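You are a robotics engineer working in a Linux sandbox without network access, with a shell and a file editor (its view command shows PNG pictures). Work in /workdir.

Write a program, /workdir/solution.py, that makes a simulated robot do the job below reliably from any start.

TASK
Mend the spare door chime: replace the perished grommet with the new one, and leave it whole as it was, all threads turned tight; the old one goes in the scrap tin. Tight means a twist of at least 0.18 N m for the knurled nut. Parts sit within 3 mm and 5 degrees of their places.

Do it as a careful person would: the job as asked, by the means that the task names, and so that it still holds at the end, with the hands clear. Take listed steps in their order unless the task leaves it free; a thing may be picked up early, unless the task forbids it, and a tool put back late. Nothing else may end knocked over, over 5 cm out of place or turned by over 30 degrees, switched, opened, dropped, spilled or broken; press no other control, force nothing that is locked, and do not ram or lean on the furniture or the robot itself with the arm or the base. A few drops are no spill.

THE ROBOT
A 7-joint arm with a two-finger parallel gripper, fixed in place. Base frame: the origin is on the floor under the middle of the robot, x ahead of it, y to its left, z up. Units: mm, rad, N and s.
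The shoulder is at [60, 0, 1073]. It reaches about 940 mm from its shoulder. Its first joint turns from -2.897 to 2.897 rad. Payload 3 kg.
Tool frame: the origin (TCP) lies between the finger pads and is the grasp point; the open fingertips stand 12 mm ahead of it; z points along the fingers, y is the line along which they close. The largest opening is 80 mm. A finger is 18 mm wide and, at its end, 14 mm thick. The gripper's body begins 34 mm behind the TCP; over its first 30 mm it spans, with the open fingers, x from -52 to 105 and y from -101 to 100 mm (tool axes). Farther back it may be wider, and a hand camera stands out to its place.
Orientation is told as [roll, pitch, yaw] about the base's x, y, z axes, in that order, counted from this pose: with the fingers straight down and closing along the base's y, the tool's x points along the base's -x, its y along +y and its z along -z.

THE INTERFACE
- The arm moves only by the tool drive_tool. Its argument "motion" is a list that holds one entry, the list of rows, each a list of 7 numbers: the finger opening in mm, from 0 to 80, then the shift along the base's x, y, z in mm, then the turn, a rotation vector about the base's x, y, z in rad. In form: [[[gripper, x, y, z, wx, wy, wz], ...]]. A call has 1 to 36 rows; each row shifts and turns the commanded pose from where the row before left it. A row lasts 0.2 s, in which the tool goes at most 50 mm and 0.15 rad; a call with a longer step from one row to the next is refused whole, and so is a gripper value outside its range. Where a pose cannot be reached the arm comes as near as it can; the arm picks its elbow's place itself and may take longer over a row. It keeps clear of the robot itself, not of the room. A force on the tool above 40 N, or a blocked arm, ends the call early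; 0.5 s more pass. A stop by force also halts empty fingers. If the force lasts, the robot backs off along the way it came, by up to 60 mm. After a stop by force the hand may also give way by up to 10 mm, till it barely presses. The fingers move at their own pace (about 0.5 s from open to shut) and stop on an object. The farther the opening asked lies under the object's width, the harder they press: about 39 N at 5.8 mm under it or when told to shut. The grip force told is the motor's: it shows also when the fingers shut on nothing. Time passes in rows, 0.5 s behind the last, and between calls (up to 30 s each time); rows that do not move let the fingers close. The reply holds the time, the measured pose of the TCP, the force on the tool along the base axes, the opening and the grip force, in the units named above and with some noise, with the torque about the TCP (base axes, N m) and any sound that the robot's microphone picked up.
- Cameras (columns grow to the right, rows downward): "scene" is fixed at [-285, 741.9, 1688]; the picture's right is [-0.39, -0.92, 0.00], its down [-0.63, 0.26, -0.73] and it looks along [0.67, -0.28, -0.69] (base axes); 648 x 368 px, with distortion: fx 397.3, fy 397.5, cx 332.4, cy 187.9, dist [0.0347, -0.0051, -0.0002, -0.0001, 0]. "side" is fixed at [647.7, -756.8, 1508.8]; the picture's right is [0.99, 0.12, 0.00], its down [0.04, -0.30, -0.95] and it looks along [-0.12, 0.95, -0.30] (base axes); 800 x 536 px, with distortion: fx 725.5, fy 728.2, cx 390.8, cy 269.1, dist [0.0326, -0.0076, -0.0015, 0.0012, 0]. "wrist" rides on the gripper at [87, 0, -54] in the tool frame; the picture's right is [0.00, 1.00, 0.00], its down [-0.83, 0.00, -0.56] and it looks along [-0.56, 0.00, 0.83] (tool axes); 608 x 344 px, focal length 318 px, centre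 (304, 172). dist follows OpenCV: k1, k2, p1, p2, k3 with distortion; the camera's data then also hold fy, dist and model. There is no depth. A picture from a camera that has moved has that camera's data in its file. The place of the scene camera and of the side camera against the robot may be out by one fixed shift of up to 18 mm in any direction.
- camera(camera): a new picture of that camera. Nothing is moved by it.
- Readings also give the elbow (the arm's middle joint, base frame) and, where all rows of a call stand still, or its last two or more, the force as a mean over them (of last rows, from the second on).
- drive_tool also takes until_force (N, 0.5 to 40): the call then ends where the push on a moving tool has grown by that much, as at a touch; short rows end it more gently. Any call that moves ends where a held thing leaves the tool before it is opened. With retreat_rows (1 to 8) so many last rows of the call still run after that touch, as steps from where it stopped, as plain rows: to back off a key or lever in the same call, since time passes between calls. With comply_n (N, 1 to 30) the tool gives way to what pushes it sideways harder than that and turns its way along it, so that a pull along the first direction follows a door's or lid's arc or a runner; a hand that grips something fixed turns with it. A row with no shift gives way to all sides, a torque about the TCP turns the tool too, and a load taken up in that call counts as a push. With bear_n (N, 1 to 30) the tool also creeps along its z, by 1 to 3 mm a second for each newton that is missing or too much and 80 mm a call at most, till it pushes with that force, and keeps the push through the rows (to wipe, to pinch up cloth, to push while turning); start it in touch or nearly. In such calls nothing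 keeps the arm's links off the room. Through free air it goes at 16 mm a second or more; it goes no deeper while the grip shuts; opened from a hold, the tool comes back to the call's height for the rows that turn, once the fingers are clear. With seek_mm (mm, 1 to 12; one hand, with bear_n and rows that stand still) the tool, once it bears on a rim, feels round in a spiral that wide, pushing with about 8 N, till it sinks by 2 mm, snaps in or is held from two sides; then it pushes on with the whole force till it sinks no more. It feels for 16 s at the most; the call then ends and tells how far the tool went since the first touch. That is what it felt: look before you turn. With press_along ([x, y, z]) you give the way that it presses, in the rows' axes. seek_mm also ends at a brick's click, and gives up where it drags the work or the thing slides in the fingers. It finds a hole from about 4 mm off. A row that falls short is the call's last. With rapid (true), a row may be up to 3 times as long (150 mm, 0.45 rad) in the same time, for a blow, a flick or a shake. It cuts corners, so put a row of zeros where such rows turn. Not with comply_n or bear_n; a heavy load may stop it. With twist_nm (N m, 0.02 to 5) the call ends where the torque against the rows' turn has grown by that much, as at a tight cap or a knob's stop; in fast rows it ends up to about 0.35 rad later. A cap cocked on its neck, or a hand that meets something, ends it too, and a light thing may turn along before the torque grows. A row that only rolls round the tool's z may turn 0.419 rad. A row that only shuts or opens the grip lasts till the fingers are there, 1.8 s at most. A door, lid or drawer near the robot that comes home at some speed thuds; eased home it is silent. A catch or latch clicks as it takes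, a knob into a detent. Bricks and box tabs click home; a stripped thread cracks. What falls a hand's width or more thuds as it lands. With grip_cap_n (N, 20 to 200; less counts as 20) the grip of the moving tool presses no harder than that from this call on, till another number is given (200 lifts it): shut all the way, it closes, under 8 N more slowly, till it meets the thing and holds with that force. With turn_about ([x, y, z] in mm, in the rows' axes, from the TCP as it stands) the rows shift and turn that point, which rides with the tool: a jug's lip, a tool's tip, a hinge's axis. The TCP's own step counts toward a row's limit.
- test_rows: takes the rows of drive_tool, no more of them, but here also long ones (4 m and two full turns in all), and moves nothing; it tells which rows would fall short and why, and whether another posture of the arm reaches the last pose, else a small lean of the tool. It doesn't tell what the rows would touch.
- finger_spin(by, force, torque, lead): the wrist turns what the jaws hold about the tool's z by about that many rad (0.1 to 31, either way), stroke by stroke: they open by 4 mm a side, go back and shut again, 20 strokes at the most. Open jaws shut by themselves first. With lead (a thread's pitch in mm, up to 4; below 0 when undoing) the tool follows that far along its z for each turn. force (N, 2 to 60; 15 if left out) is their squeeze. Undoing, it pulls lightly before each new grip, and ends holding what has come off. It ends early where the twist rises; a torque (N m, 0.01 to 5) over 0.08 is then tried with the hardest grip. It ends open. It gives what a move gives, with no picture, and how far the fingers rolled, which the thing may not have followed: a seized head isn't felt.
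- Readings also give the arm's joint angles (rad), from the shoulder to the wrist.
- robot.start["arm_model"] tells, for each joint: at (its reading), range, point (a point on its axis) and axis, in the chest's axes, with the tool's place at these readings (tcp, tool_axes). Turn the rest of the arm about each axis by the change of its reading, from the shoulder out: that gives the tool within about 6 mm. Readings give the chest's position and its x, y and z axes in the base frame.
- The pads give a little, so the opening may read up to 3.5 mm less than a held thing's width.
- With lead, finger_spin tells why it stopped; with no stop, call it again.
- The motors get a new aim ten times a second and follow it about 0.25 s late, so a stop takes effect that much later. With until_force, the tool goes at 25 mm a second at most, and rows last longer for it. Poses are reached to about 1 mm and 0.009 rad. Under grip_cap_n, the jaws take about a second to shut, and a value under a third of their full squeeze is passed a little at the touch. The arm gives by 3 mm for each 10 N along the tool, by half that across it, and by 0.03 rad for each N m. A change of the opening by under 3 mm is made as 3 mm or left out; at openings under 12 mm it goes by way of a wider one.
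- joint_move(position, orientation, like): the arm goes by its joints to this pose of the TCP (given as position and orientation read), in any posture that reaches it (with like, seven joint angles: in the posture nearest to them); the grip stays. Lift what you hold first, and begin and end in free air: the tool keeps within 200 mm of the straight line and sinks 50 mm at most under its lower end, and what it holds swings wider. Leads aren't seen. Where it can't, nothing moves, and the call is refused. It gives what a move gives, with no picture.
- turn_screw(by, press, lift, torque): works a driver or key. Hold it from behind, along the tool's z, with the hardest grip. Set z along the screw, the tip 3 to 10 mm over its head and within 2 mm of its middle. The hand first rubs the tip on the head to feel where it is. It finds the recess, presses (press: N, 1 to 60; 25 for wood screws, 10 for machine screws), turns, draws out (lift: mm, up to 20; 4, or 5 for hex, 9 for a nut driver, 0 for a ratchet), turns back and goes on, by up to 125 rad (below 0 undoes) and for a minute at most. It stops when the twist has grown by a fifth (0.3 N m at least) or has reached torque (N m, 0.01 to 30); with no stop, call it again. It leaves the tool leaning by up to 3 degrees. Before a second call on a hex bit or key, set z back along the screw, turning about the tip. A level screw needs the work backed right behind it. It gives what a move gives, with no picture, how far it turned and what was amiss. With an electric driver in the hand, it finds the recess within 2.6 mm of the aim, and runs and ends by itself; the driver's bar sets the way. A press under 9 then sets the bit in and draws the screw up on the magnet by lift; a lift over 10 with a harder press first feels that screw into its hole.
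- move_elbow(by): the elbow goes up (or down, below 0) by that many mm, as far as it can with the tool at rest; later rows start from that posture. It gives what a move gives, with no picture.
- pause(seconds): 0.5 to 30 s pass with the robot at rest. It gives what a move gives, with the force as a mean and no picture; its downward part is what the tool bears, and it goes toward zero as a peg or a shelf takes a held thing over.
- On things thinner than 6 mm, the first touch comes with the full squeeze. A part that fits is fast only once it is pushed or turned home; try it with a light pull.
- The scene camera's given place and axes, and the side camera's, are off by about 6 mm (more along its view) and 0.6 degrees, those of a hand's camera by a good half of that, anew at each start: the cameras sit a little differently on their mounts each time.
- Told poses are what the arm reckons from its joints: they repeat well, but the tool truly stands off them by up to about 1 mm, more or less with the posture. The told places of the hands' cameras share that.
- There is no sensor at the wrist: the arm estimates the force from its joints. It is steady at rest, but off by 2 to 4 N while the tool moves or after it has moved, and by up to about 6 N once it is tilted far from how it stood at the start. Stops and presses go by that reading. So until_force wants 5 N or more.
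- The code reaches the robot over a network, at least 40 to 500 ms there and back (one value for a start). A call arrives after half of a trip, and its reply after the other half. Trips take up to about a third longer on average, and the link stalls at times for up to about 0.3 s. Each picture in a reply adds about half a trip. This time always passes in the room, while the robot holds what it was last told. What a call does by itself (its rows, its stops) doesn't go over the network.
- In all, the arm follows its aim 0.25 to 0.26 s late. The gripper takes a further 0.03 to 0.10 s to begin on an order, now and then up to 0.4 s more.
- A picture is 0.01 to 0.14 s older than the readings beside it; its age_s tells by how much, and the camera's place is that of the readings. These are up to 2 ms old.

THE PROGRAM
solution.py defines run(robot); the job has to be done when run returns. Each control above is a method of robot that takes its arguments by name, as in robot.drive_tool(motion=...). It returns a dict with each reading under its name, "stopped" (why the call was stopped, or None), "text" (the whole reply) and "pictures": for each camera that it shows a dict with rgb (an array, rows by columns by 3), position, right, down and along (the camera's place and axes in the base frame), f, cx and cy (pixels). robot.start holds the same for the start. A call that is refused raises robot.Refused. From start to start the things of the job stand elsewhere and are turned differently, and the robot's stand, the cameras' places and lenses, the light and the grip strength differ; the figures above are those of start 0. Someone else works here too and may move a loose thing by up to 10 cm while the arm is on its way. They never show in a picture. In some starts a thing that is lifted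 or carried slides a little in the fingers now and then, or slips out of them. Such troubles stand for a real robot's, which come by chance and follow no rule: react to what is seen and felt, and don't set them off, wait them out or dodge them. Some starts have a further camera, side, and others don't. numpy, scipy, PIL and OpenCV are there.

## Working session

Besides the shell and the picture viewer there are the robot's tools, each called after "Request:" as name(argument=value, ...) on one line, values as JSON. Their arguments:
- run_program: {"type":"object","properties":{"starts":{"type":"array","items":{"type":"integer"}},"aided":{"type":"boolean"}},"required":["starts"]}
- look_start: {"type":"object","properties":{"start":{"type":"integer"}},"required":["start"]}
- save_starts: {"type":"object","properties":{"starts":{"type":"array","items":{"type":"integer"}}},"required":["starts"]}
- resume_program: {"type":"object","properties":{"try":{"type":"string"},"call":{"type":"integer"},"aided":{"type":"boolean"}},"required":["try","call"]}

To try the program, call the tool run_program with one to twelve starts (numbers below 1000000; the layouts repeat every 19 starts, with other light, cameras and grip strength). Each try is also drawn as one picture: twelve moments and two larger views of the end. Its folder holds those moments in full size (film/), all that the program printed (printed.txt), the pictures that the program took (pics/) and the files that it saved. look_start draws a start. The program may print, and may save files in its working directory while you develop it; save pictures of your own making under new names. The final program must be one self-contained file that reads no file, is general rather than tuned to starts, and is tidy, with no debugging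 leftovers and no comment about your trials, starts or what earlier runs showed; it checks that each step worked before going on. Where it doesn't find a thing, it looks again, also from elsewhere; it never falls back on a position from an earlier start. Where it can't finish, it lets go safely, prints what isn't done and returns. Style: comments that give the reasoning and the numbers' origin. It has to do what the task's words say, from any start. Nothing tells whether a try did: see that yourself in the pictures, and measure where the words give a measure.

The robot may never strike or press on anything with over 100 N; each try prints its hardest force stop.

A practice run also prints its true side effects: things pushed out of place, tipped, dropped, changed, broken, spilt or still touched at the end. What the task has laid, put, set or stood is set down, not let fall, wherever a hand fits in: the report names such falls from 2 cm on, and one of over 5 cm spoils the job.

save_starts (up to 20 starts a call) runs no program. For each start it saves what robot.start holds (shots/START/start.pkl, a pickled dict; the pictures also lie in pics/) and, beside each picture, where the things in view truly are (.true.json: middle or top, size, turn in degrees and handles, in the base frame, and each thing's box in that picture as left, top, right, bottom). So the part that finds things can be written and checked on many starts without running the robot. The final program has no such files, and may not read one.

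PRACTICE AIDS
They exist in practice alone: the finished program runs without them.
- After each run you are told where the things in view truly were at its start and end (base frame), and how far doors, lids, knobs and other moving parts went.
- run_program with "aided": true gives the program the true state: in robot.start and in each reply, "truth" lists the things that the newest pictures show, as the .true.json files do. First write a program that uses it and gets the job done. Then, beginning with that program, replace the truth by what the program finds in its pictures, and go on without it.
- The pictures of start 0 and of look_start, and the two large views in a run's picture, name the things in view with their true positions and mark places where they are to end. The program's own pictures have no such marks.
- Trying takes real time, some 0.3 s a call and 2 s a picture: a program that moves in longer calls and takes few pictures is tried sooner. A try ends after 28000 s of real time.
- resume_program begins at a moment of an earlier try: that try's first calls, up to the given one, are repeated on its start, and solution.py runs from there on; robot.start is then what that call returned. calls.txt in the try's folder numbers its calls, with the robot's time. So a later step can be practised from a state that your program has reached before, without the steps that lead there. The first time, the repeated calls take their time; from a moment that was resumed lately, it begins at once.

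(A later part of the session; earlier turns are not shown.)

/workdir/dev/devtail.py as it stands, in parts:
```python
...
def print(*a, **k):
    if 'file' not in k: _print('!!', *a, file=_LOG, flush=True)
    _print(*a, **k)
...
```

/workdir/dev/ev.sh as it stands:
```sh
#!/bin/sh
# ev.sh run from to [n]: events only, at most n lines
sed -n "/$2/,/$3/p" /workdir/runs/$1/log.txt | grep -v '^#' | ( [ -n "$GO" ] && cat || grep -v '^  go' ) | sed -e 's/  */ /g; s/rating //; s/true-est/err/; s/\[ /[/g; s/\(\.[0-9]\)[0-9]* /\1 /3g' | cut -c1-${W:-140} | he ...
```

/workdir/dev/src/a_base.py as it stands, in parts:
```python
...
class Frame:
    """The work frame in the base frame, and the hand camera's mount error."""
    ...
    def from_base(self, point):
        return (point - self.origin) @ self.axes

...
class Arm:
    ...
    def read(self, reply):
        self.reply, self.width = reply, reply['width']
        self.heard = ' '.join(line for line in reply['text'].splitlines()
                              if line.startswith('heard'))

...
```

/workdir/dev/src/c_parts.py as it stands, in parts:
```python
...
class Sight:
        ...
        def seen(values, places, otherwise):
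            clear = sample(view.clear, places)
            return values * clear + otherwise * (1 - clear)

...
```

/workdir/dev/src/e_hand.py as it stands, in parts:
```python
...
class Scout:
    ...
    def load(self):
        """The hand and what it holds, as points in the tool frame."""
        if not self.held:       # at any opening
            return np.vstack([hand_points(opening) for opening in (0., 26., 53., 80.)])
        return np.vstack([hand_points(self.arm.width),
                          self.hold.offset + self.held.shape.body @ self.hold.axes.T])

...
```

Request:
run_program(starts=[2,7,12,11], aided=true)

```text
start 2: the program ran to its end; ended at 1417 s after 869 calls; force stops 1, the hardest at 40 N; side effects: none; picture: runs/026_start2/film.png
truly, at the start (base frame, mm): new grommet middle [357.0, 480.0, 912.0], turned -133.0 degrees; chime cover middle [476.0, 405.0, 945.0], turned -45.0 degrees; knurled nut middle [476.0, 405.0, 984.0], turned -45.0 degrees; chime scrap top [215.0, 514.0, 904.0], turned -25.0 degrees; scrap tin middle [215.0, 514.0, 914.0], turned -25.0 degrees; masking tape middle [-30.0, 791.0, 912.0], turned 135.0 degrees
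truly, at the end (base frame, mm): new grommet middle [414.0, 408.0, 928.0], turned 67.0 degrees; grommet middle [479.0, 343.0, 928.0], turned -45.0 degrees; grommet middle [479.0, 462.0, 928.0], turned -45.0 degrees; grommet middle [532.0, 408.0, 928.0], turned -45.0 degrees; long tone bar middle [446.0, 376.0, 936.0], turned -45.0 degrees; short tone bar middle [505.0, 435.0, 936.0], turned -46.0 degrees; chime cover middle [652.0, 292.0, 930.0], turned -135.0 degrees; keeper cap middle [273.0, 431.0, 908.0], turned -28.0 degrees; keeper cap middle [509.0, 271.0, 919.0], turned -46.0 degrees; keeper cap middle [479.0, 462.0, 946.0], turned -45.0 degrees; keeper cap middle [532.0, 408.0, 946.0], turned -45.0 degrees; knurled nut middle [286.0, 454.0, 909.0], turned -151.0 degrees; perished grommet middle [215.0, 514.0, 909.0], turned 18.0 degrees; chime scrap top [216.0, 513.0, 904.0], turned -24.0 degrees; scrap tin middle [216.0, 513.0, 914.0], turned -24.0 degrees; torch middle [550.0, 621.0, 922.0], turned -155.0 degrees
truly, parts that move: battery tester spring contact slides from 0 (shut) to 6 (open) mm: -0 at the start, -0 to -0 on the way, -0 at the end; anchors drawer of the organizer slides from 0 (shut) to 110 (open) mm: 0 at the start, 0 to 0 on the way, 0 at the end; faucet drawer of the organizer slides from 0 (shut) to 110 (open) mm: 0 at the start, 0 to 0 on the way, 0 at the end; washers drawer of the organizer slides from 0 (shut) to 110 (open) mm: -0 at the start, -0 to -0 on the way, -0 at the end; spare drawer of the organizer slides from 0 (shut) to 110 (open) mm: 0 at the start, 0 to 0 on the way, 0 at the end; felt drawer of the organizer slides from 0 (shut) to 110 (open) mm: 0 at the start, 0 to 0 on the way, 0 at the end; battery tester button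 slides from 0 (shut) to 2 (open) mm: -0 at the start, -0 to -0 on the way, -0 at the end; workbench right drawer slides from 0 (shut) to 370 (open) mm: 0 at the start, 0 to 0 on the way, 0 at the end
undo the nut: the knurled nut slipped out of the fingers
lift the cover off: the knurled nut slipped out of the fingers
lift the cover off: the knurled nut is not where it should be
lift the cover off: the cover slipped out of the fingers
pull the first keeper cap off: the keeper cap slipped out of the fingers
pull the second keeper cap off: the keeper cap slipped out of the fingers
lift the tone bar off: the keeper cap slipped out of the fingers
lift the tone bar off: the long bar slipped out of the fingers
lift the tone bar off: the long bar lay where it is hard to take
put the old grommet in the tin: the old grommet slipped out of the fingers
put the old grommet in the tin: the old grommet is not where it should be
fit the new grommet: the new grommet slipped out of the fingers
put the tone bar back: the long bar slipped out of the fingers
press the first keeper cap on: a finger met something beside the keeper cap
press the first keeper cap on: a finger met something beside the keeper cap
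press the first keeper cap on: the keeper cap lay where it is hard to take
press the first keeper cap on: there is no free place for the keeper cap
press the first keeper cap on: there is no free place for the keeper cap
press the first keeper cap on: there is no free place for the keeper cap
press the first keeper cap on: there is no free place for the keeper cap
press the first keeper cap on: there is no free place for the keeper cap
press the first keeper cap on: there is no free place for the keeper cap
press the first keeper cap on: there is no free place for the keeper cap
press the first keeper cap on: there is no free place for the keeper cap
press the first keeper cap on: there is no free place for the keeper cap
press the first keeper cap on: there is no free place for the keeper cap
press the first keeper cap on: there is no free place for the keeper cap
press the first keeper cap on: there is no free place for the keeper cap
Not done: press the first keeper cap on; press the second keeper cap on; put the cover back; screw the nut on tight

start 7: the program ran to its end; ended at 1600 s after 956 calls; force stops 0; side effects: none; picture: runs/026_start7/film.png
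truly, at the start (base frame, mm): new grommet middle [558.0, -146.0, 905.0], turned 10.0 degrees; chime cover middle [723.0, 50.0, 945.0], turned -90.0 degrees; knurled nut middle [723.0, 50.0, 984.0], turned -90.0 degrees; chime scrap top [637.0, 328.0, 904.0], turned -114.0 degrees
truly, at the end (base frame, mm): new grommet middle [681.0, 97.0, 928.0], turned 11.0 degrees; chime cover middle [723.0, 51.0, 945.0], turned -90.0 degrees; knurled nut middle [723.0, 50.0, 984.0], turned 106.0 degrees; perished grommet middle [637.0, 328.0, 909.0], turned -90.0 degrees; chime scrap top [637.0, 328.0, 904.0], turned -114.0 degrees; torch middle [928.0, 150.0, 922.0], turned 160.0 degrees; tape measure middle [988.0, 0.0, 933.0], turned 120.0 degrees; battery tester spring contact middle [666.0, -248.0, 925.0], slid to -0.0 (shut 0.0, open 6.0); rubber mallet middle [948.0, -280.0, 929.0], turned 98.0 degrees; scrap tin middle [637.0, 328.0, 914.0], turned -114.0 degrees; battery tester middle [688.0, -280.0, 915.0], turned -98.0 degrees; battery tester button middle [661.0, -296.0, 920.0], slid to -0.0 (shut 0.0, open 2.0); workbench right drawer middle [735.0, -142.0, 731.0], slid to 0.0 (shut 0.0, open 370.0); anchors drawer of the organizer middle [1006.0, 359.0, 1099.0], slid to 0.0 (shut 0.0, open 110.0); spackle tub middle [1013.0, 11.0, 1423.0], turned -68.0 degrees; faucet drawer of the organizer middle [1006.0, 359.0, 1014.0], slid to 0.0 (shut 0.0, open 110.0)
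truly, parts that move: battery tester spring contact slides from 0 (shut) to 6 (open) mm: -0 at the start, -0 to -0 on the way, -0 at the end; battery tester button slides from 0 (shut) to 2 (open) mm: -0 at the start, -0 to -0 on the way, -0 at the end; anchors drawer of the organizer slides from 0 (shut) to 110 (open) mm: 0 at the start, 0 to 0 on the way, 0 at the end; faucet drawer of the organizer slides from 0 (shut) to 110 (open) mm: 0 at the start, 0 to 0 on the way, 0 at the end; washers drawer of the organizer slides from 0 (shut) to 110 (open) mm: -0 at the start, -0 to -0 on the way, -0 at the end; spare drawer of the organizer slides from 0 (shut) to 110 (open) mm: 0 at the start, 0 to 0 on the way, 0 at the end; felt drawer of the organizer slides from 0 (shut) to 110 (open) mm: 0 at the start, 0 to 0 on the way, 0 at the end; workbench right drawer slides from 0 (shut) to 370 (open) mm: 0 at the start, 0 to 0 on the way, 0 at the end
pull the first keeper cap off: the keeper cap slipped out of the fingers
lift the tone bar off: the long bar slipped out of the fingers
put the tone bar back: the long bar slipped out of the fingers
press the first keeper cap on: the keeper cap slipped out of the fingers
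press the second keeper cap on: the keeper cap slipped out of the fingers
screw the nut on tight: the knurled nut slipped out of the fingers
The chime is mended.

start 12: the program ran to its end; ended at 3516 s after 2313 calls; force stops 0; side effects: none; picture: runs/026_start12/film.png
truly, at the start (base frame, mm): new grommet middle [538.0, 387.0, 905.0], turned -163.0 degrees; chime cover middle [441.0, 582.0, 945.0], turned -45.0 degrees; knurled nut middle [441.0, 582.0, 984.0], turned -45.0 degrees; chime scrap top [174.0, 708.0, 904.0], turned -18.0 degrees
truly, at the end (base frame, mm): new grommet middle [378.0, 585.0, 928.0], turned -114.0 degrees; chime cover middle [442.0, 582.0, 945.0], turned -45.0 degrees; knurled nut middle [441.0, 582.0, 984.0], turned 8.0 degrees; perished grommet middle [173.0, 715.0, 909.0], turned -43.0 degrees; chime scrap top [173.0, 715.0, 904.0], turned -16.0 degrees; torch middle [515.0, 798.0, 922.0], turned -155.0 degrees; tape measure middle [663.0, 734.0, 933.0], turned 165.0 degrees; battery tester spring contact middle [612.0, 331.0, 925.0], slid to -0.0 (shut 0.0, open 6.0); rubber mallet middle [833.0, 508.0, 929.0], turned 143.0 degrees; scrap tin middle [173.0, 715.0, 914.0], turned -16.0 degrees; battery tester middle [649.0, 324.0, 915.0], turned -53.0 degrees; battery tester button middle [641.0, 293.0, 920.0], slid to -0.0 (shut 0.0, open 2.0); workbench right drawer middle [585.0, 455.0, 731.0], slid to 0.0 (shut 0.0, open 370.0); anchors drawer of the organizer middle [422.0, 1000.0, 1099.0], slid to 0.0 (shut 0.0, open 110.0); spackle tub middle [673.0, 759.0, 1423.0], turned -23.0 degrees; faucet drawer of the organizer middle [422.0, 1000.0, 1014.0], slid to 0.0 (shut 0.0, open 110.0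)
truly, parts that move: battery tester spring contact slides from 0 (shut) to 6 (open) mm: -0 at the start, -0 to -0 on the way, -0 at the end; battery tester button slides from 0 (shut) to 2 (open) mm: -0 at the start, -0 to -0 on the way, -0 at the end; anchors drawer of the organizer slides from 0 (shut) to 110 (open) mm: 0 at the start, 0 to 0 on the way, 0 at the end; faucet drawer of the organizer slides from 0 (shut) to 110 (open) mm: 0 at the start, 0 to 0 on the way, 0 at the end; washers drawer of the organizer slides from 0 (shut) to 110 (open) mm: -0 at the start, -0 to -0 on the way, -0 at the end; spare drawer of the organizer slides from 0 (shut) to 110 (open) mm: 0 at the start, 0 to 0 on the way, 0 at the end; felt drawer of the organizer slides from 0 (shut) to 110 (open) mm: 0 at the start, 0 to 0 on the way, 0 at the end; workbench right drawer slides from 0 (shut) to 370 (open) mm: 0 at the start, 0 to 0 on the way, 0 at the end
lift the cover off: the cover slipped out of the fingers
pull the first keeper cap off: the keeper cap slipped out of the fingers
pull the second keeper cap off: the keeper cap slipped out of the fingers
lift the tone bar off: the keeper cap lay where it is hard to take
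lift the tone bar off: the keeper cap is not where it should be
lift the tone bar off: the long bar slipped out of the fingers
lift the tone bar off: the long bar lay where it is hard to take
put the tone bar back: the long bar slipped out of the fingers
put the tone bar back: the long bar lay where it is hard to take
press the first keeper cap on: the keeper cap slipped out of the fingers
press the second keeper cap on: the keeper cap slipped out of the fingers
press the second keeper cap on: the keeper cap is not where it should be
press the second keeper cap on: the keeper cap lay where it is hard to take
press the second keeper cap on: the keeper cap lay where it is hard to take
put the cover back: the cover slipped out of the fingers
put the cover back: the cover is not where it should be
screw the nut on tight: the knurled nut slipped out of the fingers
The chime is mended.

start 11: the program ran to its end; ended at 4887 s after 3237 calls; force stops 1, the hardest at 40 N; side effects: none; picture: runs/026_start11/film.png
truly, at the start (base frame, mm): new grommet middle [390.0, 522.0, 912.0], turned 37.0 degrees; chime cover middle [476.0, 405.0, 945.0], turned -45.0 degrees; knurled nut middle [476.0, 405.0, 984.0], turned -45.0 degrees; chime scrap top [263.0, 507.0, 904.0], turned -60.0 degrees; scrap tin middle [263.0, 507.0, 914.0], turned -60.0 degrees
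truly, at the end (base frame, mm): new grommet middle [390.0, 522.0, 912.0], turned 37.0 degrees; grommet middle [478.0, 343.0, 928.0], turned -45.0 degrees; grommet middle [532.0, 408.0, 928.0], turned -45.0 degrees; long tone bar middle [446.0, 376.0, 936.0], turned -45.0 degrees; short tone bar middle [506.0, 435.0, 936.0], turned -45.0 degrees; chime cover middle [641.0, 285.0, 930.0], turned -135.0 degrees; keeper cap middle [286.0, 429.0, 908.0], turned 82.0 degrees; keeper cap middle [532.0, 408.0, 946.0], turned -45.0 degrees; knurled nut middle [524.0, 216.0, 909.0], turned -40.0 degrees; chime scrap top [263.0, 507.0, 904.0], turned -60.0 degrees; battery tester spring contact middle [647.0, 154.0, 925.0], slid to -0.0 (shut 0.0, open 6.0); battery tester middle [684.0, 147.0, 915.0], turned -53.0 degrees; battery tester button middle [677.0, 116.0, 920.0], slid to -0.0 (shut 0.0, open 2.0); rubber mallet middle [868.0, 331.0, 929.0], turned 143.0 degrees; scrap tin middle [263.0, 507.0, 914.0], turned -60.0 degrees; workbench right drawer middle [621.0, 278.0, 731.0], slid to 0.0 (shut 0.0, open 370.0)
truly, parts that move: battery tester spring contact slides from 0 (shut) to 6 (open) mm: -0 at the start, -0 to -0 on the way, -0 at the end; anchors drawer of the organizer slides from 0 (shut) to 110 (open) mm: 0 at the start, 0 to 0 on the way, 0 at the end; faucet drawer of the organizer slides from 0 (shut) to 110 (open) mm: 0 at the start, 0 to 0 on the way, 0 at the end; washers drawer of the organizer slides from 0 (shut) to 110 (open) mm: -0 at the start, -0 to -0 on the way, -0 at the end; spare drawer of the organizer slides from 0 (shut) to 110 (open) mm: 0 at the start, 0 to 0 on the way, 0 at the end; felt drawer of the organizer slides from 0 (shut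) to 110 (open) mm: 0 at the start, 0 to 0 on the way, 0 at the end; battery tester button slides from 0 (shut) to 2 (open) mm: -0 at the start, -0 to -0 on the way, -0 at the end; workbench right drawer slides from 0 (shut) to 370 (open) mm: 0 at the start, 0 to 0 on the way, 0 at the end
pull the first keeper cap off: the keeper cap slipped out of the fingers
pull the second keeper cap off: the keeper cap lay where it is hard to take
pull the second keeper cap off: the keeper cap slipped out of the fingers
lift the tone bar off: the keeper cap slipped out of the fingers
lift the tone bar off: the keeper cap lay where it is hard to take
lift the tone bar off: the arm fell short of a pose
lift the tone bar off: the keeper cap lay where it is hard to take
lift the tone bar off: the keeper cap lay where it is hard to take
lift the tone bar off: the keeper cap is not where it should be
lift the tone bar off: the keeper cap lay where it is hard to take
lift the tone bar off: the keeper cap is not where it should be
lift the tone bar off: the keeper cap lay where it is hard to take
lift the tone bar off: the keeper cap is not where it should be
lift the tone bar off: the fingers closed to 0.0 mm on the keeper cap
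lift the tone bar off: the keeper cap is not where it should be
lift the tone bar off: the keeper cap lay where it is hard to take
lift the tone bar off: the keeper cap lay where it is hard to take
lift the tone bar off: the keeper cap lay where it is hard to take
Not done: lift the tone bar off; put the old grommet in the tin; fit the new grommet; put the tone bar back; press the first keeper cap on; press the second keeper cap on; put the cover back; screw the nut on tight
```

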